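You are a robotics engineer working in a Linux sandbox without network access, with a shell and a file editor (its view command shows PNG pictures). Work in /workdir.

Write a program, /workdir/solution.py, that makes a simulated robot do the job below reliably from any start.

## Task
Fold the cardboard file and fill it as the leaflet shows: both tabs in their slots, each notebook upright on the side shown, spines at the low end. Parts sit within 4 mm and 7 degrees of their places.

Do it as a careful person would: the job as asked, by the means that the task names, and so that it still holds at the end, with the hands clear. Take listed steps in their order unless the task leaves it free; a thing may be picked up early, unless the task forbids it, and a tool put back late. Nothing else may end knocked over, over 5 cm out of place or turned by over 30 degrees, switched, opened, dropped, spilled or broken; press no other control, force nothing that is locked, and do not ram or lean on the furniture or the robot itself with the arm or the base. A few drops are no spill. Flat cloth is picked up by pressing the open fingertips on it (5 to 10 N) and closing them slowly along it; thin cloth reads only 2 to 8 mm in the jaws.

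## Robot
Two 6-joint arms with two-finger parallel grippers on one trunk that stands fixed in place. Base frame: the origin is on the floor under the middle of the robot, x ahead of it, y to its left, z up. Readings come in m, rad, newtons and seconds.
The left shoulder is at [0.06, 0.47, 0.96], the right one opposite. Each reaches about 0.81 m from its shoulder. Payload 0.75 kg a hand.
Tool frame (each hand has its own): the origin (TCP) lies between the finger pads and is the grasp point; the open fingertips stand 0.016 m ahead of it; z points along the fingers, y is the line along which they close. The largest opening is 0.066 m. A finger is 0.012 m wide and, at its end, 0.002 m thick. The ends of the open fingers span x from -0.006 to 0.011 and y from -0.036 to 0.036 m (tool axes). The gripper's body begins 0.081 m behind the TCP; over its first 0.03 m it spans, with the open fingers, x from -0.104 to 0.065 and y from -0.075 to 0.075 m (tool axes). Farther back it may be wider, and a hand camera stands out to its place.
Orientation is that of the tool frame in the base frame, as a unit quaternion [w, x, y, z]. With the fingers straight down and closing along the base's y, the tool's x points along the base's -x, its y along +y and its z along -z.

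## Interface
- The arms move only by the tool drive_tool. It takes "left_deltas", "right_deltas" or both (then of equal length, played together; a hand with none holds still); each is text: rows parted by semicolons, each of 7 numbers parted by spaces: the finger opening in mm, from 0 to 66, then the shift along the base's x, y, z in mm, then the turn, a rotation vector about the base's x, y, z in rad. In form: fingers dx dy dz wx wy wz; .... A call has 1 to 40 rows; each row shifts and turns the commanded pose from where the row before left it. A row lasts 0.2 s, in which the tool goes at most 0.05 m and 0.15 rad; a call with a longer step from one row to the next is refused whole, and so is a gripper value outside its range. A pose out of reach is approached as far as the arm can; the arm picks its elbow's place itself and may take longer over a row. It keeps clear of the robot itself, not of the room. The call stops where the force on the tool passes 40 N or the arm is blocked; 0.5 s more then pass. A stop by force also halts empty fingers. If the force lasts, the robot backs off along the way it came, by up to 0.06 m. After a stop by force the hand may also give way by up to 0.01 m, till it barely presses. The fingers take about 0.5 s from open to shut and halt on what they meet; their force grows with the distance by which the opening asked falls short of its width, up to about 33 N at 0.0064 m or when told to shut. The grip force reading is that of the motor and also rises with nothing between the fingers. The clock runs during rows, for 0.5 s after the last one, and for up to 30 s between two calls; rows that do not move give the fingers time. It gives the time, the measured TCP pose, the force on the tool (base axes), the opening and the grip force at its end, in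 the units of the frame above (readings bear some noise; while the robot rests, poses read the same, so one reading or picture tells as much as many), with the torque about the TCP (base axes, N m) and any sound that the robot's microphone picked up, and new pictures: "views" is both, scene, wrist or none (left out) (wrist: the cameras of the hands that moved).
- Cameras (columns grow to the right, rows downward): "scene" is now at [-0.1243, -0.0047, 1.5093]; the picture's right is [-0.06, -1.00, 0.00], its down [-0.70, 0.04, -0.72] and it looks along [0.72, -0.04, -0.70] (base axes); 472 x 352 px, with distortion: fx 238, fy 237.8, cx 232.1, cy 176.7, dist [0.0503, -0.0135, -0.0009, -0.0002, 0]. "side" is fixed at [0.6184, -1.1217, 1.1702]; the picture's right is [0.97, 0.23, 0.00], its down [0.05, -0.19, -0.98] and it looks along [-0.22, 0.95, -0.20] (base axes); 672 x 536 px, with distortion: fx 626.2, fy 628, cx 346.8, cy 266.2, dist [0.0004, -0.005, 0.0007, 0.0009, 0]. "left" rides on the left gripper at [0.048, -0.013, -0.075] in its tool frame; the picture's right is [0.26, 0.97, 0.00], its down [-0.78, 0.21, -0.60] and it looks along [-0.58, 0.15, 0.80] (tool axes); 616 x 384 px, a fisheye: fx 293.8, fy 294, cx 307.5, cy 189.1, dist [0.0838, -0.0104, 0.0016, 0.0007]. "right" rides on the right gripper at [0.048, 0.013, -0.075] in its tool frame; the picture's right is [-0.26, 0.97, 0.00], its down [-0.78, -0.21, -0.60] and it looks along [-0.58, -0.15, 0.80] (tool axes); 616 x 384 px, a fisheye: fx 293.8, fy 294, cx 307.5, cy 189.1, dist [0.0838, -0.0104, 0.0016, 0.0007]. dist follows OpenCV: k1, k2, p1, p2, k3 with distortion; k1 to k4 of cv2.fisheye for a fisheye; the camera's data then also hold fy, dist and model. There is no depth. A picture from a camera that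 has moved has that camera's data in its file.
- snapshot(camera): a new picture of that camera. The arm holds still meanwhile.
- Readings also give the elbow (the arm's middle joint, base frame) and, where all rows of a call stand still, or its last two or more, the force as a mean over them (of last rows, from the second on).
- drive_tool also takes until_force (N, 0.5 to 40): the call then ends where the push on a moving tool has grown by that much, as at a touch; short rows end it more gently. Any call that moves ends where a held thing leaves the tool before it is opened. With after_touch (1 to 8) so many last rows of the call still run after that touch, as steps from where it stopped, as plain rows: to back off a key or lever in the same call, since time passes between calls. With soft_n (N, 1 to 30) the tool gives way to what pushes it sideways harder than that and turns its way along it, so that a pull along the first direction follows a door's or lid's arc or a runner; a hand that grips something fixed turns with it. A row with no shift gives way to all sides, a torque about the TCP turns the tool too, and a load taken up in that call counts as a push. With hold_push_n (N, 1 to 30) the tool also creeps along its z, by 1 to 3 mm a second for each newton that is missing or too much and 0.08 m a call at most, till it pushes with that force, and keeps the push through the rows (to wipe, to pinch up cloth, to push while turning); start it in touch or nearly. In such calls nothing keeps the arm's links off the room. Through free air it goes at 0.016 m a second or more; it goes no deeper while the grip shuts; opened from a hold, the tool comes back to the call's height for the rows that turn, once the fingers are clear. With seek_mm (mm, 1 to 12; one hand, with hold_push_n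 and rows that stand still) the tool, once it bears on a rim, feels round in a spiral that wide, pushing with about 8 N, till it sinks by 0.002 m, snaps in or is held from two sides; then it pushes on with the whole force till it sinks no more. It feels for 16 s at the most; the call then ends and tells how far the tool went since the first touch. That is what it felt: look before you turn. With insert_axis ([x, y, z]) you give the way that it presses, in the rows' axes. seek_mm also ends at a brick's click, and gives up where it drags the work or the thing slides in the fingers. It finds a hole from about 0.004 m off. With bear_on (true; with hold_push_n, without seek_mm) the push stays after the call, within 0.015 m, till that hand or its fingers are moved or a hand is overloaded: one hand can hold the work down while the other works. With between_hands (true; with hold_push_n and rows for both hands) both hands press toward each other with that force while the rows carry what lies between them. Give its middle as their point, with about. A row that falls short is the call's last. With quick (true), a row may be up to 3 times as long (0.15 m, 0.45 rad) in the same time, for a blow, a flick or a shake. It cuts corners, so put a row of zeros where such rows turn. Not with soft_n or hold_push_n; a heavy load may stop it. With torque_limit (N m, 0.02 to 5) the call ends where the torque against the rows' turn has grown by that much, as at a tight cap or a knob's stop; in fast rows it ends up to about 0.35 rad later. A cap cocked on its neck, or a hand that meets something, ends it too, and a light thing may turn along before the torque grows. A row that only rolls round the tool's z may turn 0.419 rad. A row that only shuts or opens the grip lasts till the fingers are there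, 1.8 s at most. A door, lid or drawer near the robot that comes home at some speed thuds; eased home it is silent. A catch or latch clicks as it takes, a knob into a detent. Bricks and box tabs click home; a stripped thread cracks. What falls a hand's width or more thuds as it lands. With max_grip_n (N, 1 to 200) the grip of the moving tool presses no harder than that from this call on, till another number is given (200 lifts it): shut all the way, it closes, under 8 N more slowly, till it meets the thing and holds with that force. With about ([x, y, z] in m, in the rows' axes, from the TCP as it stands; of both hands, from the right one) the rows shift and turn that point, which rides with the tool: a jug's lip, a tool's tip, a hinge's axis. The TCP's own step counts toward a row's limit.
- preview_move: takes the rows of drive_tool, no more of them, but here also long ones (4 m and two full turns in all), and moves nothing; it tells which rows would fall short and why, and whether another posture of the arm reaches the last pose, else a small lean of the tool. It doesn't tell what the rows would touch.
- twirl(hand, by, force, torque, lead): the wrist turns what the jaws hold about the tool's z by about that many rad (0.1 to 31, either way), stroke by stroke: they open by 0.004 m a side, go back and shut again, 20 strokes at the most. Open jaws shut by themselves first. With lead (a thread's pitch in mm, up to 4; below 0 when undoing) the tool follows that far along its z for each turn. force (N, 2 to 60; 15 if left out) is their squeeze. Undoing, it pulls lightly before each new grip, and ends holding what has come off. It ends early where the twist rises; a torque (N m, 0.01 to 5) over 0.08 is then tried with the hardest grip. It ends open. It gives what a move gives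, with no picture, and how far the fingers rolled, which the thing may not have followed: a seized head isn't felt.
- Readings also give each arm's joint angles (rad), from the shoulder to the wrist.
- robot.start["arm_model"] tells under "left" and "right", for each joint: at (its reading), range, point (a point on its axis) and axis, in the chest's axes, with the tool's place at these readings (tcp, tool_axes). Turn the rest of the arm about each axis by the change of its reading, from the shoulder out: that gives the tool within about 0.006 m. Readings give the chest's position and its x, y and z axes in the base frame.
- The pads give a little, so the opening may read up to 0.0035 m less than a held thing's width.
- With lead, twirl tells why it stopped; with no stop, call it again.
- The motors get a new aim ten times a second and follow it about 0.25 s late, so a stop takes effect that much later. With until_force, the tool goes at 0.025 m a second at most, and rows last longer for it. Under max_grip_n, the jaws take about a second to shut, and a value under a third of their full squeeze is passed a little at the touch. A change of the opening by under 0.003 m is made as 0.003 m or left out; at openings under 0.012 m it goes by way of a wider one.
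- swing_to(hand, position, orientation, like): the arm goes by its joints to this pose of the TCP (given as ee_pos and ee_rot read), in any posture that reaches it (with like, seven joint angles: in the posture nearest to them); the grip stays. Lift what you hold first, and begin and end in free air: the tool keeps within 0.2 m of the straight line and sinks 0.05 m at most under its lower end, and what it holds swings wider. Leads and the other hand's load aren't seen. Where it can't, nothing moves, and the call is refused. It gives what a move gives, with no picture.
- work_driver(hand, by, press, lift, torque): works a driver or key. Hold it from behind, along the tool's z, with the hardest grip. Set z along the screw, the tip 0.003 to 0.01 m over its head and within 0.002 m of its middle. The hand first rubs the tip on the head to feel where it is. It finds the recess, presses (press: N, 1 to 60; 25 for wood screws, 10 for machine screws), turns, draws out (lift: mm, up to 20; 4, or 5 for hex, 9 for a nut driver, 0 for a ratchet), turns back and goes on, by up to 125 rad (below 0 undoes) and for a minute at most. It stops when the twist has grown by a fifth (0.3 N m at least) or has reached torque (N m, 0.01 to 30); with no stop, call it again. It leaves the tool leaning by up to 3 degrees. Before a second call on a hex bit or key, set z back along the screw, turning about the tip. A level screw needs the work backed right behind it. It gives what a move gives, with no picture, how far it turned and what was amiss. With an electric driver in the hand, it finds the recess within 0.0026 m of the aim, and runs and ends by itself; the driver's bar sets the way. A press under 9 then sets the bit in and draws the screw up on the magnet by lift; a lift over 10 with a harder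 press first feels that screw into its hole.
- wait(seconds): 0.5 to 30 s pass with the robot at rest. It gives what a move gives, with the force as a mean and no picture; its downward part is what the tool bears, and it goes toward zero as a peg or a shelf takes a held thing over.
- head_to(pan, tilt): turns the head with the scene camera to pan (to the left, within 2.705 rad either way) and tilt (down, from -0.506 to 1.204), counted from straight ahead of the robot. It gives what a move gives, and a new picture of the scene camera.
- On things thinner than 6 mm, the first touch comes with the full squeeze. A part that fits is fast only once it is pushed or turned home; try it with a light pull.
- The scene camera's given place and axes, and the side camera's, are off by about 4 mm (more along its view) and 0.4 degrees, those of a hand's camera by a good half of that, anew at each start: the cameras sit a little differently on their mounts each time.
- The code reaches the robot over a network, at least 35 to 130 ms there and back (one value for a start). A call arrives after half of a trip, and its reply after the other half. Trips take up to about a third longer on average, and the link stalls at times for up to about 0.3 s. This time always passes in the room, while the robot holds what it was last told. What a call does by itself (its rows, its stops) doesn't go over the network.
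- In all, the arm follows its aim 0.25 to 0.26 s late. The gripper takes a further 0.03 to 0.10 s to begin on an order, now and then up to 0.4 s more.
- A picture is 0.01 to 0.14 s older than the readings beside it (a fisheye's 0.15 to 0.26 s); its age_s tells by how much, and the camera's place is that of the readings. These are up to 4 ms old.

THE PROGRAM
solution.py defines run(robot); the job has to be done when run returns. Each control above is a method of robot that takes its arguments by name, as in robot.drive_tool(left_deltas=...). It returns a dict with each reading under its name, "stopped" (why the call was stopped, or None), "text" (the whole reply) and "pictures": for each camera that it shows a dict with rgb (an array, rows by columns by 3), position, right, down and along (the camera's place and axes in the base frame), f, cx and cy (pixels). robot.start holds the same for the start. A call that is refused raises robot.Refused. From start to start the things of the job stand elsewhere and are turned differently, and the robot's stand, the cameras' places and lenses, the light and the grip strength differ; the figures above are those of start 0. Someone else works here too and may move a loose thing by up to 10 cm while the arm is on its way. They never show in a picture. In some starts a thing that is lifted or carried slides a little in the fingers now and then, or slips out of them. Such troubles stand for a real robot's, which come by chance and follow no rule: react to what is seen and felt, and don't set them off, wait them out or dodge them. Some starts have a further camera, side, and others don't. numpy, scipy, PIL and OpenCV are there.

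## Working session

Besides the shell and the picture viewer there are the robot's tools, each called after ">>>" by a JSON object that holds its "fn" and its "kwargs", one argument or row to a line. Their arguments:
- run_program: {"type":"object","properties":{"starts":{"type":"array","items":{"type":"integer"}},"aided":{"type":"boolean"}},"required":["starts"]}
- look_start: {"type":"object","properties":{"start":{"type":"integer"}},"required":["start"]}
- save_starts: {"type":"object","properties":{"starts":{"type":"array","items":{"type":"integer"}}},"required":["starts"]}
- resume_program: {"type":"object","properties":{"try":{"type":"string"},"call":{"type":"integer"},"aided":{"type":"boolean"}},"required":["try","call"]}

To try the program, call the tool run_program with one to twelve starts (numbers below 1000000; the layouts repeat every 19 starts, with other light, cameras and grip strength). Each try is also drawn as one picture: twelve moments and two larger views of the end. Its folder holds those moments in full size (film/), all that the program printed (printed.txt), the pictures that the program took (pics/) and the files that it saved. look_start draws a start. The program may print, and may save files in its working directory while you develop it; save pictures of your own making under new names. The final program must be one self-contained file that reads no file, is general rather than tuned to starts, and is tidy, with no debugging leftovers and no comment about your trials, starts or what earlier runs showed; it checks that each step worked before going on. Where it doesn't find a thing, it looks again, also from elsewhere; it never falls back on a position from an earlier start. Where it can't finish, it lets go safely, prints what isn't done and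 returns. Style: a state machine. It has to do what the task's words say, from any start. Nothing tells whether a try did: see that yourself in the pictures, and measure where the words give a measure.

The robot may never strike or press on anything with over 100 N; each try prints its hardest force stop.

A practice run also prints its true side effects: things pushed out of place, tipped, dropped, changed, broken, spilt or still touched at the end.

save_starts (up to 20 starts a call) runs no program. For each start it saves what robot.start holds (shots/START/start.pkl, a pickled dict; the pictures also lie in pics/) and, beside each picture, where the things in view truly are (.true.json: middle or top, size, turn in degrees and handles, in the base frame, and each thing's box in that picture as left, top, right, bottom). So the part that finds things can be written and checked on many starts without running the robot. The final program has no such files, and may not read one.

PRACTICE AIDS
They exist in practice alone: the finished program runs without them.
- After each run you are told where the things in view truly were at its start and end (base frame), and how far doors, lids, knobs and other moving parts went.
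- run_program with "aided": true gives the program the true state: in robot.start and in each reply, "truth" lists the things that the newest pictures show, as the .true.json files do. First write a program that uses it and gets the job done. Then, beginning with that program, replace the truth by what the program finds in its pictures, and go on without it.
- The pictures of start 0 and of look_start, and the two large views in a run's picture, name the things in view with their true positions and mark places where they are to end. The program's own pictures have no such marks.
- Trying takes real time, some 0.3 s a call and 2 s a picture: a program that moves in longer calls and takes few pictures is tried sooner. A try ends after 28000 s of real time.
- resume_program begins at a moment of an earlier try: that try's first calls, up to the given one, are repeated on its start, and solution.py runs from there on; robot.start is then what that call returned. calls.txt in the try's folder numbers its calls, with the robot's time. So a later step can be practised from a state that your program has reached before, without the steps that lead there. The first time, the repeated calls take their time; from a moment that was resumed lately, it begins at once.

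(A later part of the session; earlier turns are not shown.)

```bash
cd /workdir; cat src/75_eyes.py; cat src/55_arm.py; cat dev/spy.py
```

```text
# ----------------------------------------------------------------- looking

class Eyes:
    """Chooses where to look from, and tells what is there."""

    def __init__(self, robot, room):
        self.robot, self.room = robot, room
        self.chance = np.random.default_rng(0)

    def scene(self, *head):
        reply = self.robot.head_to(pan=head[0], tilt=head[1]) if head else self.robot.snapshot(camera='scene')
        picture = reply['pictures']['scene']
        return View(picture, camera_place(picture)).balance(np.array([450, 150]))

    def survey(self, elsewhere):
        """Find everything on the table with the head's camera; gives the state of the blank."""
        aside = elsewhere * self.chance.uniform(-1, 1, 2) * (0.3, 0.12)
        views = [self.scene(*np.array([pan, 0.8]) + aside) for pan in (0.6, -0.35, 0.15)][::-1]
        state = find_blank(views)
        rack, merit, _ = sight_rack(BOOKS, views[0], np.array([550, 0, 0]), 416, 180)
        leaflet, share = sight_leaflet(views, np.array([650, 200, -90]), 352, 78)
        if merit < 1 or share < 0.5:
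            raise Trouble(f'the {"rack" if merit < 1 else "leaflet"} is not in sight')
        self.room.put_rack(rack, BOOKS)
        self.room.put_leaflet(leaflet)
        map_table(self.room, views, state)
        return state

    def look_round(self):
        """Notice if the rack, with the notebooks that wait in it, or the leaflet has been moved."""
        view, waiting = self.scene(), [book for book in BOOKS if self.room.in_rack(book)]
        if waiting:
            rack, merit, before = sight_rack(waiting, view, self.room.rack, 112, 48)
            if merit > max(1, 1.5 * before):
                self.room.put_rack(rack, waiting)
        leaflet, share = sight_leaflet([view], self.room.leaflet, 112, 42)
        if share > 0.8:
            self.room.put_leaflet(leaflet)

    def sight_book(self, book):
        """Notice if a notebook stands elsewhere than it is thought to, in the rack or on the table."""
        spot, merit, before = sight_rack([book], self.scene(), spot_of(self.room.books[book.name] @ inverse(book.slot)), 416, 78)
        if merit > max(0.5, 1.5 * before):
            self.room.stand(book, spot_of(on_table(spot) @ book.slot))

    def sight_file(self, state, reach, turn):
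        """Where the head's camera sees the file in some shape, the rack aside."""
        view = self.scene()
        rack = view.project(carry(on_table(self.room.rack), outline_of(RACK)))
        cv2.fillConvexPoly(view.usable, cv2.convexHull(np.int32(rack)), 0)
        return match_outline([view], partial(contour, state), state[:3], reach, turn)[0]

    def in_the_way(self, arm, boxes=()):
        return [*boxes, *self.room.things.values(), *arm.partner.boxes(arm.partner.target)]

    def places(self, arm, things, slopes, count, had, steep):
        """Joint angles for looking at some points; slopes tells what a view measures."""
        candidates = viewpoints(arm, self.room, things, (275, 400), self.chance, 60, steep)
        if len(candidates) < 12:
            candidates = np.vstack([candidates, viewpoints(arm, self.room, things, (400, 560), self.chance, 60, steep)])
        return most_telling(candidates, lambda joints: slopes(arm.lens.but(place=arm.camera(joints))), count, arm.goal, had)

    @staticmethod
    def look_from(arm, places):
        views = []
        for joints in places:
            arm.travel(joints)
            views.append(arm.look())
        return views

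    def file_places(self, arm, state, focus, count, had, boxes):
        """Where to look at the file from, above all at some of its panels."""
        def slopes(view):
            edge = view.but(boxes=boxes).trace(contour, state)
            shown = view.shows(view.project(edge.points))
            in_focus = (shown * focus[edge.panel]).sum() / focus[EDGE_PANEL].sum()
            return (state_slopes(state, edge) / view.pixel_size(edge.points)[:, None])[shown] * (shown.sum() / (len(shown) + 1)) ** 2 * (0.1 + in_focus)

        points = each(panel_frames(state)[EDGE_PANEL], EDGE_POINTS)
        stressed = np.resize(points[focus[EDGE_PANEL]][::7], (len(points) // 10, 3))
        return self.places(arm, np.vstack([points[::7], stressed]), slopes, count, had, 0.55 if self.room.reserved else 0.72)

    def find_file(self, arm, guesses, creases, boxes=(), earlier=()):
        """The file's state. Looks again while it is unclear, above all at some creases, or not as first guessed."""
        focus = np.array([name in creases or not creases for name in PANELS])
        watched = [0, 1, *[SLOT[name] for name in creases if name[0] not in ('top', 'inner')]]
        expected, aim, places, boxes = guesses[0], guesses[0], [], self.in_the_way(arm, boxes)
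        views = [view.balance(aim[:2]).but(boxes=boxes) for view in earlier]
        for count in (2, 1, 1):
            more = self.file_places(arm, aim, focus, count, places, boxes)
            places += more
            views += [view.balance(aim[:2]).but(boxes=boxes) for view in self.look_from(arm, more)]
            state, doubt, share = fit_file(views, guesses, 24, 9)
            if share < 0.8:
                state, doubt, share = max((state, doubt, share), fit_file(views, guesses, 160, 60), key=lambda fit: fit[2])
            surprising = any(fold.done(state) != fold.done(expected) for fold in FOLDS)
            if share > 0.87 and doubt[watched].max() < 3.5 and (len(places) > 2 or not surprising):
                break
            if share > 0.65:
                aim, guesses = state, [np.r_[state[:3], guess[3:]] for guess in guesses]
        if share < (0.68 if spot_distance(state[:3], expected[:3]) < 8 else 0.75):
            raise Lost('the file is not where it should be')
        return state

    @staticmethod
    def still_there(view, outline, frame):
        """Whether a view shows the outline of a thing about where it was."""
        fitting = snap([view], outline, frame, freedom((4, 4, 1), (0.1, 0.1, 1.5)), (9, 6, 4, 3))[1]
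        return len(fitting) >= 0.4 * view.shows(view.project(view.trace(outline).points)).sum()

    def find_book(self, arm, book, frame, fit=fit_book):
        """The frame of a notebook that is about where it is thought to be, and the views that show it."""
        def slopes(view):
            edge = view.but(boxes=boxes).trace(book_outline, book, frame)
            shown = view.shows(view.project(edge.points))
            return view.slopes(edge, frame)[shown] * freedom(1, 0.3) * shown.sum() / (len(shown) + 10)

        boxes, places, views = self.room.hiding(book) + arm.partner.boxes(arm.partner.target), [], []
        for count in (2, 1, 1):
            more = self.places(arm, carry(frame, outline_of(book.size)), slopes, count, places, 0.45)
            places += more
            views += self.look_from(arm, more)
            in_colour = [book_view(view, book, boxes) for view in views]
            found = fit(in_colour, book, frame)
            share, weight = book_shown(in_colour, book, found)
            if (share > 0.65 and weight > 15) or (len(views) == 4 and share > 0.5 and weight > 5):
                return found, views
        raise Trouble(f'the {book.name} notebook is not where it should be')

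# ------------------------------------------------------------------ an arm

WIDE, FULL = 66, 200
# The joints are soft and stick. What each falls short of its aim, in rad:
SAG = np.array([0, 2.9, 2, 10, 8, 0]) * 1e-3        # per N m of the arm's weight
GIVE = np.array([2.3, 2.9, 2, 10, 8, 0]) * 1e-3     # per N m of a push
STICK = np.array([3, 8, 9.5, 5, 6.5, 4.5]) * 1e-3   # against the way it turns
BIND = np.array([0, 1.2, 0, 0, 0, 0]) * 1e-3        # the same, per N m
PARKED = np.array([0, *bend(300, 340), 0, np.pi - 0.4 - sum(bend(300, 340)), 0])


def raised(side, joints, height=1200):
    """The same posture with the wrist high above everything."""
    wrist = chain(side, joints)[2][3] - SHOULDER[side]
    high = joints.copy()
    high[1:3] = bend(np.clip(np.hypot(*wrist[:2]), 250, 450), max(height - SHOULDER[side][2], min(wrist[2], 370)))
    pitch = joints[4] + np.cos(joints[3]) * (joints - high)[1:3].sum()
    high[4] = np.clip(pitch, LOWEST[4] + 0.15, HIGHEST[4] - 0.15)
    return high


class Arm:
    """Takes the fingertips to poses in the base frame, aiming ahead by what the joints fall short."""

    def __init__(self, robot, side, room):
        self.robot, self.side, self.room = robot, side, room
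        self.reach, self.reply, self.partner = Reach(side), robot.start, None
        picture = robot.start['pictures'][side]
        self.mount = inverse(self.read_pose()) @ camera_place(picture)
        self.lens = View(picture, self.mount, free_of_fingers(side))
        self.opening, self.push, self.load, self.clicks = WIDE, np.zeros(3), 0, 0
        self.settle()

    def call(self, control, **arguments):
        self.reply = getattr(self.robot, control)(**arguments)
        self.clicks += len(re.findall(r'heard:.*click', self.reply['text']))

    def read(self, name):
        return self.reply[f'{self.side}_{name}']

    def read_pose(self):
        return pose(Rotation.from_quat(np.roll(self.read('ee_rot'), -1)).as_matrix(), 1000 * np.array(self.read('ee_pos')))

    @property
    def joints(self):
        q = np.delete(self.read('joint angles'), 2)
        slopes, miss = jacobian(self.side, q), (self.read_pose() - forward(self.side, q))[:3, 3]
        return q + np.linalg.solve(slopes.T @ slopes + 2e4 * np.eye(6), slopes.T @ miss)

    @property
    def tip(self):
        return self.reach.tip(self.joints)

    @property
    def target(self):
        return self.reach.tip(self.goal)

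    @property
    def width(self):
        return 1000 * self.read('opening')

    def camera(self, joints, errors=None):
        reach = self.reach if errors is None else Reach(self.side, errors)
        return reach.tip(joints) @ inverse(TIP) @ self.mount @ twist(reach.errors[12:])

    def boxes(self, tip):
        """Boxes round the fingers, the hand and the links, with the fingertips at some pose."""
        _, axes, points = chain(self.side, self.nearest(tip))
        boxes = [(tip @ shift(z=-48), np.array([18, 45, 50])), (tip @ shift(-22, 0, -165), np.array([92, 80, 72]))]
        for a, b in ((points[1], points[2]), (points[2], points[3])):
            boxes.append((hand((a + b) / 2, b - a, axes[1]), np.array([45, 45, np.linalg.norm(b - a) / 2 + 45])))
        return boxes

    def nearest(self, tip):
        both = self.reach.joints(tip)
        return both[abs(both - self.goal).sum(1).argmin()]

    def settle(self):
        self.goal, self.way, self.bias = self.joints, np.zeros(6), np.zeros(6)
        self.aim = forward(self.side, self.lead())

    def relax(self):
        """Aim so that the hand neither pushes nor moves."""
        aim, self.load = self.aim, 0
        self.settle()
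        self.aim = aim
        self.move(self.target)

    def lead(self):
        torque = jacobian(self.side, self.goal).T / 1000
        weight, push = weight_torque(self.side, self.goal) - self.load * torque @ Z, torque @ self.push
        pushed = 0.6 * np.clip(push / 3, -1, 1)
        way = pushed + (1 - abs(pushed)) * self.way
        return self.goal + self.bias - SAG * weight + GIVE * push + way * (STICK + BIND * abs(weight + push))

    def row(self, tip, opening):
        joints = self.nearest(tip)
        self.way = np.clip(self.way + (joints - self.goal) / 0.0015, -1, 1)
        self.goal, self.opening = joints, min(opening, WIDE)
        led = forward(self.side, self.lead())
        way, turn = led[:3, 3] - self.aim[:3, 3], turn_between(self.aim, led)
        part = 1 / max(1, np.linalg.norm(way) / 49, np.linalg.norm(turn) / 0.148)
        self.aim = pose(rotation(part * turn) @ self.aim[:3, :3], self.aim[:3, 3] + part * way)
        return '%.1f %.3f %.3f %.3f %.6f %.6f %.6f' % (self.opening, *part * way, *part * turn)

    def drive(self, rows, **options):
        self.call('drive_tool', **{f'{self.side}_deltas': '; '.join(rows)}, **options)
        stopped, short = self.reply['stopped'], 'out of reach' in self.reply['text']
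        arrived = not stopped and not (short and np.linalg.norm((self.tip - self.target)[:3, 3]) > 12)
        if stopped or short:
            self.settle()
        return arrived

    def move(self, *tips, opening=None, step=20, angle=0.1, **options):
        """Go through these poses; false if something is in the way."""
        plan, start = [], self.target
        for tip, width in zip(tips, np.broadcast_to(self.opening if opening is None else opening, len(tips))):
            plan += [(between, width) for between in fill_in(start, [tip], step, angle)]
            start = tip
        while plan:
            if self.drive([self.row(*part) for part in plan[:40]], **options):
                plan = plan[40:]
            elif 'left the tool' in self.reply['text'] and not self.load:
                row = re.search(r'stopped in row (\d+)', self.reply['text'])
                plan = plan[int(row[1]) if row else 40:]
            else:
                return False
        return True

    def trim(self, before):
        """From now on aim off by what the joints fall short; those at rest since before may have to be turned back."""
        miss = self.goal - self.joints
        way = self.way * np.where(miss * np.sign(self.way) < -0.001, 0.4, 1) + miss / STICK
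        self.way = np.where(abs(self.goal - before) < 0.003, np.clip(way, -1, 1), self.way)
        self.bias = np.clip(self.bias + miss * (abs(self.way) == 1), -0.02, 0.02)

    def grip(self, opening, force=None, **options):
        self.opening = min(opening, WIDE)
        self.drive([f'{self.opening:.1f} 0 0 0 0 0 0'], **options, **({'max_grip_n': force} if force else {}))

    def press(self, newtons):
        """Lean on what is under the fingertips."""
        tip, before = self.target, self.way
        torque = jacobian(self.side, self.goal).T @ (-newtons * Z) / 1000
        after = np.where(abs(GIVE * torque) > 0.001, np.sign(torque), before)
        rows = []
        for t in (0.25, 0.5, 0.75, 1):
            self.push, self.way = -t * newtons * Z, before + t * (after - before)
            rows.append(self.row(tip, self.opening))
        self.drive(rows)

    def loosen(self):
        self.push = np.zeros(3)
        self.move(shift(z=5) @ self.target, opening=self.width + 8)

    def pause(self, seconds):
        self.call('wait', seconds=seconds)

    def swing(self, joints, halvings=3):
        start = self.joints
        self.goal, self.way, self.bias = joints, np.clip((joints - start) / 0.01, -1, 1), np.zeros(6)
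        led = np.clip(self.lead(), LOWEST, HIGHEST)
        self.aim = forward(self.side, led)
        try:
            self.call('swing_to', hand=self.side, position=(self.aim[:3, 3] / 1000).tolist(), like=np.insert(led, 2, 0).tolist(),
                      orientation=np.roll(Rotation.from_matrix(self.aim[:3, :3]).as_quat(), 1).tolist())
        except self.robot.Refused as refusal:
            self.settle()
            if not halvings:
                raise Trouble(f'the {self.side} arm may not swing there: {refusal}') from refusal
            self.swing((start + joints) / 2, halvings - 1)
            self.swing(joints, halvings - 1)
        if self.reply['stopped']:
            self.partner.reply = self.reply
            self.partner.settle()
            self.settle()
            if halvings:
                self.swing(start, 0)
            raise Trouble(f'the {self.side} arm was stopped on its way')

    def balls(self, postures):
        """Balls round the open hand and the forearm, for each of some postures."""
        tips = np.array([self.reach.tip(joints) for joints in postures])
        forearm = SHOULDER[self.side] + np.linspace(*self.reach.elbow_and_wrist(tips), 6, axis=1)
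        centres = np.hstack([carry(tips, OPEN_HAND[:, :3]), forearm])
        return np.insert(centres, 3, np.r_[OPEN_HAND[:, 3], [45] * 6], 2)

    def gaps(self, stops):
        """How near the arm comes to anything as it swings through some postures, and its balls on the way."""
        balls = self.balls(np.vstack([np.linspace(a, b, 16) for a, b in zip(stops, stops[1:])]))
        other_arm = ball_gaps(balls, self.partner.balls([self.partner.goal])[0]).min(-1)
        return np.minimum(self.room.distance(balls[..., :3]) - balls[..., 3], other_arm).min(1), balls

    def slack(self, stops):
        """By how much the arm keeps farther from everything than it should, swinging on through these postures."""
        gaps, balls = self.gaps([self.goal, *stops])
        near_ends = [gaps[i] - 3 + 0.15 * np.linalg.norm(balls - balls[i], axis=-1).max(1) for i in (0, -1)]
        return (gaps - np.minimum(np.minimum(*near_ends), 55)).min()

    def travel(self, joints):
        """Go to these joint angles by the shortest way that is clear."""
        rise, descend = raised(self.side, self.goal), raised(self.side, joints)
        both = self.reach.joints(shift(z=90) @ self.reach.tip(joints))
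        over = np.clip(both[abs(both - joints).sum(1).argmin()], np.minimum(LOWEST + 0.25, joints), np.maximum(HIGHEST - 0.25, joints))
        routes = [[*leave, *arrive, joints] for leave in ([], [rise]) for arrive in ([], [over], [descend], [descend, over])]
        for stop in max([*routes, [PARKED, joints]], key=lambda stops: min(self.slack(stops), 0) - 0.5 * len(stops)):
            self.swing(stop)

    def park(self):
        for stop in (raised(self.side, self.goal, 1300), PARKED):
            if abs(stop - self.goal).max() > 0.05:
                self.swing(stop)

    def look(self):
        """A picture of the hand's camera; the fingers must be wide open."""
        self.grip(WIDE, views='wrist')
        return View(self.reply['pictures'][self.side], self.camera(self.joints), self.lens.usable)
"""Development harness: logs, marks for resuming, and the true state."""
import sys,pickle,glob,os,time,traceback,json
sys.path.insert(0,'/workdir/dev')
import sol
from sol import *
np.set_printoptions(precision=1,suppress=True,linewidth=200)
AB={'fs':('side',-1),'ss':('side',1),'fsle':('ear',-1,-1),'fste':('ear',-1,1),'ssle':('ear',1,-1),'sste':('ear',1,1),'tow':('outer',1),'twt':('top',1),'tiw':('inner',1),'low':('outer',-1),'lwt':('top',-1),'liw':('inner',-1)}
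PIV={k:PANELS[n].point for k,n in AB.items()}; PIV.update(fste=(94,-92.8,1.5),sste=(94,92.8,1.5),fsle=(-94,-61.2,1.5),ssle=(-94,61.2,1.5))
def short(name): return ''.join(w[0] for w in name.replace('cardboard file','').split()) if name.startswith('cardboard file') else None
W=np.eye(4); PLATFORM=TRUNK["platform"]
def true_file(th,old):
    st=np.zeros(15) if old is None else old.copy(); t={short(n):x for n,x in th.items() if short(n) is not None}
    for k,n in AB.items():
        if k in t: st[SLOT[n]]=t[k]['now']
    A=[];B=[];U=[];V=[]
    for k,x in t.items():
        if k=='': A.append((0,0,1.5)); B.append(x['centre'])
        elif k in AB: M=panel_frame(AB[k],st); U.append(M[:3,:3]@PANELS[AB[k]].axis); V.append(x['axis']); A.append(carry(M,PIV[k])); B.append(x['pivot'])
    if len(A)<2: return st,99,list(AB)
    A=np.array(A); B=1000*np.array(B); a0,b0=A.mean(0),B.mean(0)
    R=Rotation.align_vectors(np.vstack([B-b0,100*np.array(V)]),np.vstack([A-a0,100*np.array(U)]))[0].as_matrix()
    st[:3]=spot_of(W@pose(R,b0-R@a0)); return st,np.degrees(np.arccos(min(1,R[2,2]))),[k for k in AB if k not in t]
def text(st,stale=()):
    a=lambda *ks:'/'.join('%.0f%s'%(st[SLOT[AB[k]]]+0.,'?'*(k in stale)) for k in ks).replace('-0','0')
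    return '@%.0f,%.0f,%.0f F %s S %s L %s T %s'%(*st[:3],a('fs','fsle','fste'),a('ss','ssle','sste'),a('low','lwt','liw'),a('tow','twt','tiw'))
class Spy:
    def __init__(s,robot):
        s.r=robot; s.start=robot.start; s.Refused=robot.Refused; s.out=open('out.txt','w',buffering=1); s.truth={t['name']:t for t in robot.start.get('truth',[])}; s.fresh={}; s.notes=[]; s.time=0
    def pr(s,*a): print(*a,file=s.out)
    def __getattr__(s,name):
        def call(**kw):
            try: r=getattr(s.r,name)(**kw)
            except s.Refused as e: s.notes.append('REFUSED %s %s'%(name,str(e)[:90])); raise
            s.time=r.get('time_s',s.time)
            if name in('snapshot','head_to') or kw.get('views'): t={t['name']:t for t in r.get('truth',[])}; s.truth.update(t); s.fresh.update(t)
            for l in r['text'].split('\n'):
                if l.startswith('heard'): s.notes.append(l[7:])
                elif 'left the tool' in l: s.notes.append('slip')
                elif l.startswith('stopped'):
                    s.notes.append('STOP '+l.split(':')[1].split('(')[0].strip()[:50])
                    if name=='swing_to': s.notes.append(l+str(np.round(kw['like'],2).tolist())+str(r[kw['hand']+'_joint angles'])+str(r[kw['hand']+'_ft_force']))
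                elif 'short' in l and not l.startswith('stops so') and name=='drive_tool': s.notes.append('SHORT '+l[:100])
            return r
        return call
def pack(v): return dict(lens={k:x for k,x in v.lens.items() if k!='rgb'},png=cv2.imencode('.png',v.rgb)[1],place=v.place)
def unpack(d,side='left'): return View({**d['lens'],'rgb':cv2.imdecode(d['png'],1)},d['place'],free_of_fingers(side) if side else None)
KEPT=[0]
def keep(kind,**d):
    with open('data%s.pkl'%(KEPT[0]//25 or ''),'ab') as f: pickle.dump((kind,d),f)
    KEPT[0]+=1
def records(run):
    for i in range(20):
        p=run+'/data%s.pkl'%(i or '')
        if not os.path.exists(p): return
        with open(p,'rb') as f:
            while True:
                try: yield pickle.load(f)
                except EOFError: break
START=int(os.getcwd().split('start')[-1]) if 'start' in os.getcwd() else None
def true_book(truth,b):
    t=truth[b.name+' notebook']; return W@on_table((*1000*np.array(t['centre'][:2]),t['yaw']))@shift(z=1000*t['centre'][2]-b.size[2]/2-TABLE),t['tilt']
def ints(v): return ','.join('%.0f'%(x+0.) for x in v).replace('-0','0')
def tenths(v): return ','.join('%.1f'%x for x in v)
_call=Arm.call; JOB=[None]; SHOOT=[]
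def traced(arm,control,**kw):
    _call(arm,control,**kw); j=JOB[0]
    if j is not None and j.state is not None:
        r=arm.reply; d=dict(n=arm.robot.r._n,side=arm.side,control=control,doing=j.doing,state=j.state,target=arm.target,tip=arm.tip,goal=arm.goal,joints=arm.joints,opening=arm.opening,width=arm.width,force=arm.read('ft_force'),grip=arm.read('grasp_force'),push=arm.push,stopped=r['stopped'],rows=kw.get(arm.side+'_deltas','').count(';')+1,bias=arm.bias,errors=arm.reach.errors,fn=[f.name for f in traceback.extract_stack(limit=6)[:-1] if f.name not in('drive','play','perform')][-2:])
        if control!='swing_to' and any(j.doing.startswith(x) for x in SHOOT) and arm.tip[2,3]<TABLE+130:
            p=arm.robot.r.snapshot(camera=arm.side); d['view']=pack(View(p['pictures'][arm.side],arm.camera(arm.joints))); d['true']=true_file({t['name']:t for t in p.get('truth',[])},j.true)
        with open('trace.pkl','ab') as f: pickle.dump(d,f)
Arm.call=traced
class SpyEyes(Eyes):
    def scene(s,*head):
        v=super().scene(*head)
        if head: keep('scene',view=pack(v),head=head,truth=list(s.robot.truth.values()))
        return v
    def look_from(s,arm,places):
        views=Eyes.look_from(arm,places); s.views+=views; return views
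    def find_file(s,arm,guesses,creases,boxes=(),earlier=()):
        s.views=[]; j=s.job; s.robot.fresh={}; st=None; t0=time.process_time()
        try: st=super().find_file(arm,guesses,creases,boxes,earlier); return st
        finally:
            doing=j.doing; j.note_truth(st,len(s.views),bool(boxes))
            keep('file',views=[pack(v) for v in s.views],side=arm.side,before=j.state,expected=j.expected,guesses=guesses,creases=creases,boxes=s.in_the_way(arm,boxes),true=j.true,found=st,doing=doing,truth=dict(s.robot.truth))
    def find_book(s,arm,book,frame,fit=fit_book):
        s.views=[]; r=s.robot; r.fresh={}; F=None; j=s.job; boxes=s.room.hiding(book)+arm.partner.boxes(arm.partner.target)
        try: F,V=super().find_book(arm,book,frame,fit); return F,V
        finally:
            keep('book',views=[pack(v) for v in s.views],side=arm.side,book=book.name,frame=frame,held=fit is not fit_book,tip=arm.partner.target,read=arm.partner.tip,boxes=boxes,found=F,state=j.state,truth=dict(r.truth),arm=arm.partner.boxes(arm.partner.target),filed={n:s.room.things[n] for n in j.filed})
            if book.name+' notebook' in r.fresh:
                T,tilt=true_book(r.fresh,book); m=shift(z=book.size[2]/2); j.true=true_file(r.truth,j.true)[0]; P=inverse(on_table(j.true[:3])@book.place)@T
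                txt='   %s %s%d true%s tilt %.1f'%(book.name,'held' if fit is not fit_book else arm.side[0],len(s.views),' @'+tenths(P[:3,3])+' yaw %.1f'%spot_of(P)[2] if abs(P[:2,3]).max()<250 and arm.side=='left' else '',tilt)
                if F is not None: txt+=' err '+tenths((inverse(T@m)@F@m)[:3,3])+' yaw %.1f seen %s'%(spot_of(inverse(T)@F)[2],tenths(np.degrees(untwist(inverse(on_table(spot_of(F)))@F)[3:5])))
            else: txt='   %s unseen'%book.name
            r.pr(txt,'FAILED'*(F is None),' '.join(r.notes)); r.notes.clear()
    def still_there(s,view,outline,frame):
        ok=Eyes.still_there(view,outline,frame); j=s.job; what=outline.args
        keep('hover',view=pack(view),side=j.working.side,what=what if outline.func is contour else (what[0].name,what[1]),boxes=view.boxes,state=j.state,true=true_file(s.robot.truth,j.true)[0],truth=dict(s.robot.truth),doing=j.doing,ok=ok)
        if not ok: s.robot.notes.append('MOVED?')
        return ok
class Logged(Job):
    true=None; doing='begin'; stop_at=None; force={}
    def __init__(s,robot):
        super().__init__(robot); s.eyes=SpyEyes(robot,s.room); s.eyes.job=s; s.eyes.views=[]
    def calibrate(s):
        if s.robot.truth:
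            W[:]=HERE; W[:]=on_table(s.state[:3])@inverse(on_table(true_file(s.robot.truth,None)[0][:3])); keep('W',W=W.copy())
        return super().calibrate()
    def choose_way(s,step):
        s.doing=step.name; w=super().choose_way(step)
        if step.name in s.force: order=s.force[step.name]; n=len(step.moves(s.state)); w=w//n*n+order[(s.tries[step.name]-1)%len(order)]
        s.doing='%s:%s(%.2f)'%(step.name.replace('the ',''),w if isinstance(step,Fold) else '%s,%s,%d'%s.planner.ways_to_load(step)[w],s.planner.ease(step,s.state,s.state[None,:3])[w,0]); return w
    def slide(s,arm,script):
        s.doing='slide %s %s'%(arm.side[0],ints(spot_of(on_table(s.state[:3])@script.carried[-1]))); return super().slide(arm,script)
    def hold(s,arm,script):
        if arm.opening<30 and 'latch' in s.doing: s.robot.notes.append('REHOLD w%.0f'%arm.width)
        return super().hold(arm,script)
    def adjust(s,book):
        s.doing='adjust '+book.name; return super().adjust(book)
    def unload(s,book):
        s.doing='unload '+book.name; s.robot.notes.append('UNLOAD STOP'); return super().unload(book)
    fake=(); faked=0
    def in_place(s,book,within):
        if START in s.fake and book is BOOKS[0] and (len(s.filed)==2 and s.faked==0 or s.faked==1 and within==3.2 and len(s.filed)==1): s.faked+=1; return False
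        return super().in_place(book,within)
    def decide(s):
        nxt=super().decide()
        if s.stop_at and s.stop_at(s,nxt): return None
        return nxt
    def recover(s,trouble): s.robot.notes.append('RECOVER(%s)'%str(trouble)[:60]); return super().recover(trouble)
    def note_truth(s,st=None,n=0,brief=False):
        r=s.robot; t=''
        if r.truth:
            s.true,tilt,stale=true_file(r.fresh,s.true); t=text(s.true,stale)+(' TILT %.0f'%tilt if tilt>1.5 else '')
            if st is None: t+=' LOST'
            else:
                d=st-s.true; d[:3]=spot_way(s.true[:3],st[:3].copy()); bad=['%s%+.0f'%(k,d[SLOT[x]]) for k,x in AB.items() if abs(d[SLOT[x]])>(4 if x[0] in('side','outer') else 9) and k not in stale]
                t+=' e%.0f'%np.hypot(*d[:2])*int(np.hypot(*d[:2])>2.5)+' yaw%+.0f'%d[2]*int(abs(d[2])>1.5)+(' !'+','.join(bad) if bad else '')+' v%d'%n*(n>2)
            if st is not None and (brief or s.filed):
                e='(file err %s%s)'%(tenths(spot_of(inverse(on_table(s.true[:3]))@on_table(st[:3]))),' v%d'%n*(n>2)); t+=' '+e
                if brief: r.notes.append(e); return
        elif st is not None: t=text(st)
        r.pr('%4d %-28s %s %s'%(r.r._n,s.doing,t,' '.join(r.notes))); r.notes.clear(); s.doing='(look)'
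def launch(robot,cls,**attrs):
    spy=Spy(robot); t=time.time(); pickle.dump(dict(spy.start),open('start.pkl','wb')); job=JOB[0]=cls(spy)
    for k,v in attrs.items(): setattr(cls,k,staticmethod(v) if callable(v) else v)
    try: job.run(job.survey)
    except Exception: spy.pr(traceback.format_exc()[-900:])
    spy.pr('END',job.doing,' '.join(spy.notes),'sim %.0f real %.0f cpu %.0f'%(spy.time,time.time()-t,time.process_time()))
DROP={}
_bring=Load.bring
def bring(s,*frames,step=16):
    for f in frames:
        h=DROP.get(s.book.name)
        if h and f[2,3]>TABLE+10+h:
            del DROP[s.book.name]; a=s.frame; s.reach(blend(a,f,(TABLE+10+h-a[2,3])/(f[2,3]-a[2,3])),step); s.arm.grip(44); s.arm.grip(0); s.arm.robot.notes.append('DROPPED')
        _bring(s,f,step=step)
Load.bring=bring
```

```bash
cd /workdir; grep -n "step=8" src/60_moves.py; sed -n 1,140p src/60_moves.py
```

```text
135:    script = Script(state, name).go(up(before, 60), opening=wide).go(before).go(under(rest, wide), step=8)
275:                     deep + t * (0.68 * (wide - 6) - deep), gap * max(0, 1 - 3 * t)) for t in np.linspace(0, 1, 7)], step=8)
323:    script.do('press', 9).go(*sweep(at, state[SLOT['side', s]], 95), step=8).do('pause', 0.5)

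# ------------------------------------------------------------ folding moves
# A move is a script of fingertip poses in the file's frame: z along the fingers, y as they close.

FINGER_BACK = np.array([(s * x, -y, -z) for s in (-1, 1) for x, y, z in ((6, 2, 0), (10, 12.5, 20), (14, 29, 45))])


class Script(list):
    """Actions of an arm that move one panel of the file, with all that hangs on it."""

    def __init__(self, state, panel):
        super().__init__()
        self.state, self.panel = state, panel
        self.carried = (HERE,)  # the frames that the whole file passes through
        self.aloft = None       # poses of the hand, and where parts of the file then stand high
        self.approach = None    # how many actions bring the hand to the card
        self.holds = []         # grips for the other hand, of which one must hold the file meanwhile

    def go(self, *poses, opening=None, step=20, angle=0.1):
        self.append(('move', poses, dict(opening=opening, step=step, angle=angle)))
        return self

    def engage(self):
        self.approach = self.approach or len(self)
        return self

    def do(self, action, *args):
        self.engage().append((action, args, {}))
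        return self

    def path(self, actions=None):
        poses = [p for action, args, _ in self[:actions] if action == 'move' for p in args]
        return np.array(poses[:1] + fill_in(poses[0], poses[1:], 45, 0.25))

    def card_gaps(self, path, panels):
        """How near the gripper's body comes to some panels, for both ways round."""
        balls = carry(shift(z=TABLE) @ np.array([path, path @ FLIP]), BODY[:, :3])
        gaps = card_distance(np.r_[0, 0, 0, self.state[3:]], balls) - BODY[:, 3:]
        return gaps[..., panels].min((1, 2, 3), initial=np.inf)

    def margins(self, arm, spots):
        """How easily an arm plays this with the file at some spots: by flip, wrist posture and spot."""
        path, approach = self.path(), self.path(self.approach)
        pushed = [('ear', s, self.panel[1]) for s in (FIRST, SECOND) if self.panel[0] == 'outer']
        still = [self.panel not in ('floor', *lineage(name)) and name not in pushed for name in PANELS]
        gaps = np.minimum(self.card_gaps(approach, slice(None)), self.card_gaps(path, still))
        files = on_table(spots)[:, None]
        margins = np.minimum(arm.reach.margins(files @ path, arm.room), 0.13 + 0.015 * gaps[:, None, None])
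        if self.aloft:
            fair = margins.max((0, 1)) > 0
            gaps = arm.reach.link_gaps(files[fair] @ self.aloft[0], carry(files[fair], self.aloft[1])).min(1)
            margins[..., fair] = np.minimum(margins[..., fair], 0.008 * (gaps - 70))
        return margins

    def hold_margins(self, arm, spots):
        """How easily the other arm takes each hold, clear of this one: by hold and spot."""
        files, path, out = on_table(spots)[:, None], self.path(), []
        mine = body_balls(path)
        for hold in self.holds:
            tip = hold.path()[-1:]
            margin, others = hold.margins(arm.partner, spots).max((0, 1)), body_balls(tip)
            fair = files[margin > 0]
            links = np.minimum(arm.reach.link_gaps(fair @ path[::2], carry(fair, others[:, :3])).min(1),
                               arm.partner.reach.link_gaps(fair @ tip, carry(fair, mine[::3, :3]))[:, 0])
            margin[margin > 0] = np.minimum(margin[margin > 0], 0.008 * (links - 90))
            out.append(np.minimum(margin, 0.01 * ball_gaps(mine, others).min()))
        return np.array(out)


def hand(tip, along, closing):
    z = unit(along)
    y = unit(closing - z * (z @ closing))
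    return pose(np.array([np.cross(y, z), y, z]).T, tip)


def back(tip, distance):
    return tip @ shift(z=-distance)


def up(tip, distance):
    return shift(z=distance) @ tip


def face_hold(point, heading):
    """The fingers lie on both faces of the flat card and point along a heading."""
    return hand((*point, CARD / 2), (*cs(heading), 0), Z)


def at_angle(state, name, hold):
    """Where a hold on a panel is, as a function of that panel's crease."""
    return lambda angle: panel_frame(name, altered(state, {name: angle})) @ hold


def sweep(where, start, end, n=5):
    return [where(angle) for angle in np.linspace(start, end, n)]


def hook_ear(state, s, press, grip):
    """One fingertip holds the side down while the other lifts the low ear by its edge."""
    crease = np.array([-EAR_X, 58 * s, 0])
    anchor, ear = crease + (30, 0, CARD), EAR_TIP - EAR_X

    def jaws(angle, gap=0):
        edge = crease + (ear + gap) * np.array([-cs(angle)[0], 0, cs(angle)[1]])
        closing = unit(edge - anchor)
        return hand((anchor + edge) / 2, closing * closing[2] - Z, closing)

    script = Script(state, ('ear', s, LOW)).go(up(jaws(0), 70), opening=64).go(up(jaws(0, 6), 12)).go(jaws(0, 6), step=4)
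    script.do('press', press).do('grip', 38, grip).do('press', 20).go(*sweep(jaws, 0, 65)[1:], angle=0.05)
    return script.do('pause', 1).do('loosen').go(up(jaws(65), 70))


def scoop(state, name, edge, heading, slope, depth, nip, spare):
    """Slide one finger under a panel's edge and shut on it while raising it to the hand's slope."""
    rest = state[SLOT[name]]
    slope = max(slope, rest)
    tip = at_angle(state, name, face_hold(edge, heading))(slope)
    along, normal = tip[:3, 2], tip[:3, 1]
    inward = unit(np.cross(panel_frame(name, state)[:3, :3] @ PANELS[name].axis, Z))
    inward *= np.sign(inward @ along)

    def rim(angle):
        return at_angle(state, name, shift(*edge))(angle)[:3, 3]

    def under(angle, opening):
        return pose(tip[:3, :3], rim(angle) + deep * along + opening / 2 * normal)

    lowest = (FINGER_BACK @ tip[2, :3]).min()
    deep = np.clip((rim(rest)[2] + lowest - 2) / -along[2], 2, depth)
    angles = np.linspace(rest, slope, 5)
    wedge = deep * np.tan(np.radians(slope - angles)) + CARD
    wide = np.clip(wedge[0] + spare, 24, 64)
    before = shift(*-(18 + deep * (along @ inward)) * inward) @ under(rest, wide)
    closing = np.linspace(wide, wedge[0], 4)[1:]
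    script = Script(state, name).go(up(before, 60), opening=wide).go(before).go(under(rest, wide), step=8)
    script.go(*[under(rest, w) for w in closing], opening=closing, step=50).do('grip', 0, nip)
    script.go(*map(under, angles[1:], wedge[1:]), step=50)
    script.do('grip', 12).go(back(under(slope, 8), deep - depth), step=5).do('grip', 0, FULL)
    return script, face_hold(edge + depth * cs(heading), heading), slope
```

```bash
cd /workdir; cat src/45_fit.py; cat dev/sm.sh dev/end.py dev/wrapper.py
```

```text
# -------------------------------------------------------- finding the file

def support(views, state):
    """For each panel, how many of its edge points the pictures should show, and how many of them they do."""
    counts = np.zeros((2, len(PANELS)))
    for view in views:
        edge = view.trace(contour, state)
        peaks = view.find_edges(edge, 2.5)[1]
        weights = np.where(edge.outer, 1, 0.5) * np.isfinite(peaks)
        counts += [np.bincount(edge.panel, w, len(PANELS)) for w in (weights, weights * np.clip(np.nan_to_num(peaks) / 0.5, 0, 1))]
    return counts


def borne_out(views, state):
    shown, found = support(views, state).sum(1)
    return found / max(shown, 70 * len(views))


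def likely_states(views, state, reach, turn):
    """The state with the file moved to the two different spots where its outline fits best."""
    spots = match_outline(views, partial(contour, state), state[:3], reach, turn)
    return [np.r_[spot, state[3:]] for spot in (spots[0], *spots[spot_distance(spots, spots[0]) > 20][:1])]


def bent(state, name, angle):
    """The state with one crease at an angle; the two at the top of a wall count as one."""
    if name[0] != 'top':
        return altered(state, {name: angle})
    top = min(0.9 * angle, 85)
    return altered(state, {name: top, ('inner', name[1]): angle - top})


def unlikely(state, e):
    """A wall that is not latched does not stay doubled."""
    return bool(strip_angles(state, e)[1:].sum() > 168 and not latched(state, e))


def search_crease(views, state, name, likely):
    """Turn one crease to where the pictures bear its panels out best, with a liking for some angles."""
    panel, hanging = PANELS[name], MOVED_BY[:, SLOT[name] - 3]
    own = hanging if name[0] == 'top' else np.arange(len(PANELS)) == NUMBER[name]
    fine, angles, merits = np.arange(-10, 10, 4 if name[0] == 'ear' else 1), [], []
    for angle in range(5, 90 if name[0] != 'top' else 180 if state[SLOT[panel.parent]] > 70 else 160, 20):
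        trial, merit = bent(state, name, angle), np.zeros((len(fine), len(PANELS)))
        parent = panel_frames(trial)[NUMBER[panel.parent]]
        turns = parent @ hinge(panel.point, panel.axis, fine) @ inverse(parent)
        for view in views:
            edge = view.trace(contour, trial)
            for part, frames in ((edge.only(hanging[edge.panel]), turns), (edge.only(~hanging[edge.panel]), HERE)):
                merit += view.evidence(part, frames, 3) @ np.eye(len(PANELS))[part.panel]
        angles.extend(angle + fine)
        merits.extend(merit[:, own | ~hanging].sum(1) + np.maximum(merit[:, hanging & ~own].sum(1), 0))
    strange = np.minimum(abs(np.subtract.outer(angles, likely)).min(1) / 20, 4 if name[0] == 'ear' else 2)
    return angles[np.argmax(merits - 6 * strange)]


def refine(views, state, spread, reaches=(6, 4, 3, 3)):
    """Draw the outline onto the edges in the pictures. Gives the state and how doubtful each figure of it stays."""
    start = state
    for reach in reaches:
        slopes, misses = [], []
        for view in views:
            edge = view.trace(contour, state)
            miss, peaks = view.find_edges(edge, reach, edge.foot[:, None])
            weights = np.where(peaks > 0.25, np.where(edge.outer, 1, 0.6), 0)
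            slopes.append(state_slopes(state, edge) * (weights / view.pixel_size(edge.points))[:, None])
            misses.append(miss * weights)
        slopes = np.vstack(slopes) / 2
        state = state + robust_step(slopes, np.concatenate(misses) / 2, spread, max(0.5, reach / 6), state - start)
    return state, np.sqrt(np.diag(np.linalg.inv(slopes.T @ slopes + np.diag(spread ** -2.0))))


LOOSE, RIGID = np.array([6, 6, 3] + [6] * 12), np.array([6, 6, 3] + [0.001] * 12)


def locked(state):
    """The state as latched walls allow it, and how free each of its figures is."""
    spread, squared = LOOSE.copy(), max(state[SLOT['side', s]] for s in (FIRST, SECOND)) > 80
    for e in (LOW, TALL):
        if latched(state, e):
            outer, ears = 90 if squared else 86, [('ear', s, e) for s in (FIRST, SECOND)]
            angles = {('outer', e): outer, ('top', e): 89, ('inner', e): 90, **dict.fromkeys(ears, outer - 0.5)}
            state, spread = altered(state, angles), altered(spread, dict.fromkeys(angles, 0.2 if squared else 1))
    if latched(state, LOW) and latched(state, TALL):
        upright = {('side', s): 90.5 for s in (FIRST, SECOND) if state[SLOT['side', s]] > 88}
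        state, spread = altered(state, upright), altered(spread, dict.fromkeys(upright, 0.2))
    return state, spread


def fit_file(views, guesses, reach, turn):
    """The state that the pictures show, how doubtful its figures are, and the share of its outline that they bear out."""
    def crease(state, name):
        return state[SLOT[name]] + (state[SLOT['inner', name[1]]] if name[0] == 'top' else 0)

    def merit(state):
        shown, found = support(views, state).sum(1)
        strange = sum(min(min(abs(crease(state, name) - crease(guess, name)) for guess in guesses) / 20, 3) for name in creases)
        return found - 0.7 * shown - 2 * strange - 15 * (unlikely(state, LOW) + unlikely(state, TALL))

    fast = [e for e in (LOW, TALL) if all(latched(guess, e) for guess in guesses)]
    creases = [name for name in SLOT if name[0] == 'side' or (name[0] != 'inner' and name[-1] not in fast)]
    starts = [refine(views, start, LOOSE)[0] for guess in guesses for start in likely_states(views, guess, reach, turn)]
    state = max(starts, key=merit)
    for name in creases:
        likely = [crease(guess, name) for guess in guesses]
        shown, found = support(views, state)[:, MOVED_BY[:, SLOT[name] - 3]].sum(1)
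        if np.ptp(likely) > 4 or found < 0.85 * shown or (name[0] == 'top' and unlikely(state, name[1])):
            angle = search_crease(views, state, name, likely)
            if abs(angle - crease(state, name)) > 3:
                state = max(state, refine(views, bent(state, name, angle), LOOSE, (4, 3))[0], key=merit)
    state, spread = locked(state)
    starts = state, likely_states(views, state, 8, 3)[0], np.r_[guesses[0][:3], state[3:]]
    fits = [refine(views, start, spread, (4, 3, 2)) for start in starts]
    state, doubt = max(fits, key=lambda fit: merit(fit[0]) - 2 * len(views) * min(spot_distance(fit[0][:3], guesses[0][:3]), 6))
    return state, doubt, borne_out(views, state)
for r in "$@"; do for d in runs/${r}*; do echo "== $d"; grep -E "REHOLD|DROPPED|thud|RECOVER|STOP|SHORT|MOVED|REFUSED|slip|TILT|^   (orange|green)|orange:|green:|END|Error" $d/out.txt | sed -E 's/ F [0-9?\/-]+ S [0-9?\/-]+ L [0-9?\/-]+ T [0-9?\/-]+//; s/ +/ /g; s/ seen [-0-9.,]+//; s/np.int64//; s/ tilt 0.0//; s/ true//' | cut -c1-170; done; done
"""judge an end state from the pasted truth: file x y yaw, orange x y yaw, green x y yaw (m, deg)"""
import sys,numpy as np
for a in sys.argv[1:]:
    v=np.array(a.split(','),float).reshape(3,3); c,s=np.cos(np.radians(v[0,2])),np.sin(np.radians(v[0,2]))
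    print([(round(float(1000*((b-v[0])[:2]@(c,s))),1),round(float(1000*((b-v[0])[:2]@(-s,c))-y),1),float((b[2]-v[0,2]+180)%360-180)) for b,y in ((v[1],-14.5),(v[2],14))])
import sys
sys.path.insert(0,'/workdir/dev')
from spy import *
def run(robot):
    launch(robot,Logged,MOST_TROUBLES=8)
```

```bash
cd /workdir; sed -n 75,156p src/68_survey.py; sh dev/sm.sh 101_start289 | head -40; ls runs | tail -30 | tr '\n' ' '
```

```text
    spot, middle = spot_of(frame), shift(z=book.size[2] / 2)
    upright, _, share = max(fit(shift(z=frame[2, 3] - TABLE), freedom((6, 6, 0.3), (0.1, 0.1, 4))), key=lambda fit: len(fit[1]))
    if share < 0.75:
        stances = [shift(z=10), *[hinge((np.sign(pitch) * book.size[0] / 2, 0, 0), Y, pitch) for pitch in (0, -4, 4, -9, 9)]]
        askew, _, better = max((one for stance in stances for one in fit(stance, freedom(6, 4))), key=lambda fit: len(fit[1]))
        if better > max(share + 0.2, 0.55):
            return askew @ inverse(middle)
    return upright @ inverse(middle)


def fit_held_book(views, book, frame):
    """The same for a notebook that may have sunk in the fingers, or turned in them."""
    grip = shift(z=book.size[2] - book.depth)
    slips = pose(origin=grid(np.arange(-20, 21, 4), np.arange(-4, 5, 4), np.arange(-20, 9, 4)))
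    slips = (frame @ grip @ slips[:, None] @ hinge((0, 0, 0), Y, np.arange(-20, 21, 2))).reshape(-1, 4, 4) @ inverse(frame @ grip)
    merit = sum(view.evidence(view.trace(book_outline, book, frame).only(slice(None, None, 2)), slips, 3.5).sum(1) for view in views)
    frame = slips[merit.argmax()] @ frame
    return snap(views, partial(book_outline, book, frame), frame @ grip, freedom((6, 3, 4), (0.5, 4, 0.7)))[0] @ inverse(grip)


def book_shown(views, book, frame):
    """The share of a notebook's outline that is there, and how firmly that places it along and across."""
    _, slopes, share = snap(views, partial(book_outline, book, frame), frame, freedom(0.01, 0.01), (3,))
    return share, (slopes[:, :2] ** 2).sum(0).min()


def find_blank(views):
    """The state of the flat blank."""
    flat = np.r_[450, 150, np.zeros(13)]
    spot = match_outline(views[:1], partial(contour, flat), flat[:3], 400, 180)[0]
    spot = refine(views, np.r_[spot, flat[3:]], RIGID, (3, 2))[0][:3]
    if borne_out(views, np.r_[spot, flat[3:]]) < 0.7:
        raise Trouble('the flat blank is not in sight')
    return np.r_[spot, flat[3:]]


def sight_leaflet(views, spot, reach, turn):
    """Where the middle of the leaflet's lower edge is, and the share of its outline that the pictures bear out."""
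    def outline(spot, eye):
        corners = np.array([(-1, 0, -1), (1, 0, -1), (1, 0, 1), (-1, 0, 1)]) * LEAFLET_HALF
        lines = [(a, b, a + b) for a, b in zip(corners, np.roll(corners, 1, 0))]
        return straight_edges(lines, on_table(spot) @ LEAFLET, eye, 8)

    views = [view.seeing(2 * view.light - 1.5 * view.warmth) for view in views]
    spot = match_outline(views, partial(outline, spot), spot, reach, turn)[0]
    frame, _, share = snap(views, partial(outline, spot), on_table(spot), freedom((15, 15, 0.1), (0.1, 0.1, 4)), (3, 2))
    return spot_of(frame), share


def best_rectangle(points, worth, frame):
    """The most worth that a rectangle can take in which is square to a frame and open to its y; and a box over it."""
    x, y = carry(inverse(frame), points)[:, :2].T
    widths, depths = np.arange(-900, 901, 10), np.arange(-300, 701, 10)
    sums = np.pad(np.histogram2d(-y, x, (depths, widths), weights=worth)[0], (1, 0)).cumsum(0).cumsum(1)
    gains = np.triu(sums[:, None] - sums[:, :, None])
    near, a, b = np.unravel_index(gains.argmax(), gains.shape)
    middle = shift((widths[a] + widths[b]) / 2, (400 - depths[near]) / 2)
    return gains.max(), (frame @ middle, np.array([widths[b] - widths[a], 400 + depths[near], 2000]) / 2)


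def map_table(room, views, state):
    """Note where the grey table is, and put a box round each cloth or bin that lies on it."""
    xs, ys = np.arange(100, 1000, 5), np.arange(-600, 800, 5)
    points = np.insert(grid(xs, ys), 2, TABLE, 1)
    blank = card_distance(state, points).min(1)
    grey, seen, cold = blank < 10, False, False
    for view in views:
        pixels = view.project(points)
        shown = view.shows(pixels) & view.but(boxes=room.without('mast').things.values()).sees(points)
        light, redness, yellowness = (view.read(image, pixels) for image in (view.light, view.redness, view.yellowness))
        dark = np.median(light[blank < 1]) - 1.1
        grey |= shown & (abs(redness) < 0.07) & (abs(yellowness) < 0.1) & (light > dark)
        cold |= view.shows(pixels) & (redness < -0.2) & (yellowness < 0.12)
        seen |= shown
    worth = np.where(grey, 1, np.where(seen, -3, -0.05)) * (carry(inverse(on_table(room.leaflet)), points)[:, 1] < 0)
    fits = [best_rectangle(points, worth, on_table(room.leaflet + (0, 0, turn))) for turn in range(-20, 21)]
    room.table = max(fits, key=lambda fit: fit[0])[1]
    cold &= box_distance(points, *room.table) < 20
    parts, count = label(binary_opening(cold.reshape(len(xs), len(ys)), iterations=4))
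    for i in range(count):
        middle, size, angle = cv2.minAreaRect(np.float32(points[parts.ravel() == i + 1, :2]))
        room.things['clutter', i] = on_table((*middle, angle)), np.r_[np.array(size) / 2 + 60, 60]
== runs/101_start289
 517 latch low wall:0(0.28) @467,220,-99 slip click slip
 624 latch tall wall:0(0.28) @449,123,122 slip slip click
 orange r2 err -1.7,-0.7,0.1 yaw 0.2 
 orange held4 @-27.0,9.9,124.5 yaw -1.3 tilt 13.0 err 3.9,-0.5,16.9 yaw -1.3 DROPPED
 726 orange:(88, -14),(0, 160),0(0.29) @354,42,9 TILT 25 LOST 
 752 (look) @354,42,9 TILT 25 LOST RECOVER(the file is not where it should be)
 761 (look) @354,42,9 TILT 25 LOST RECOVER(the file is not where it should be)
 773 (look) @354,42,9 TILT 25 LOST RECOVER(the file is not where it should be)
 782 (look) @354,42,9 TILT 25 LOST RECOVER(the file is not where it should be)
 794 (look) @354,42,9 TILT 25 LOST RECOVER(the file is not where it should be)
 803 (look) @354,42,9 TILT 25 LOST RECOVER(the file is not where it should be)
 817 (look) @354,42,9 TILT 25 LOST RECOVER(the file is not where it should be)
 827 (look) @354,42,9 TILT 25 LOST RECOVER(the file is not where it should be)
 839 (look) @354,42,9 TILT 25 LOST RECOVER(the file is not where it should be)
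 848 (look) @354,42,9 TILT 25 LOST RECOVER(the file is not where it should be)
END (look) sim 1753 real 2497 cpu 562
095_start211 095_start233 095_start234 095_start235 096_start236 096_start238 096_start239 096_start240 097_start257 097_start260 097_start261 097_start263 097_start264 097_start267 098_start255 098_start262 098_start265 098_start282 099_start274 099_start279 099_start281 099_start301 100_start285 100_start288 100_start292 100_start294 101_start289 101_start298 101_start299 101_start305 
```

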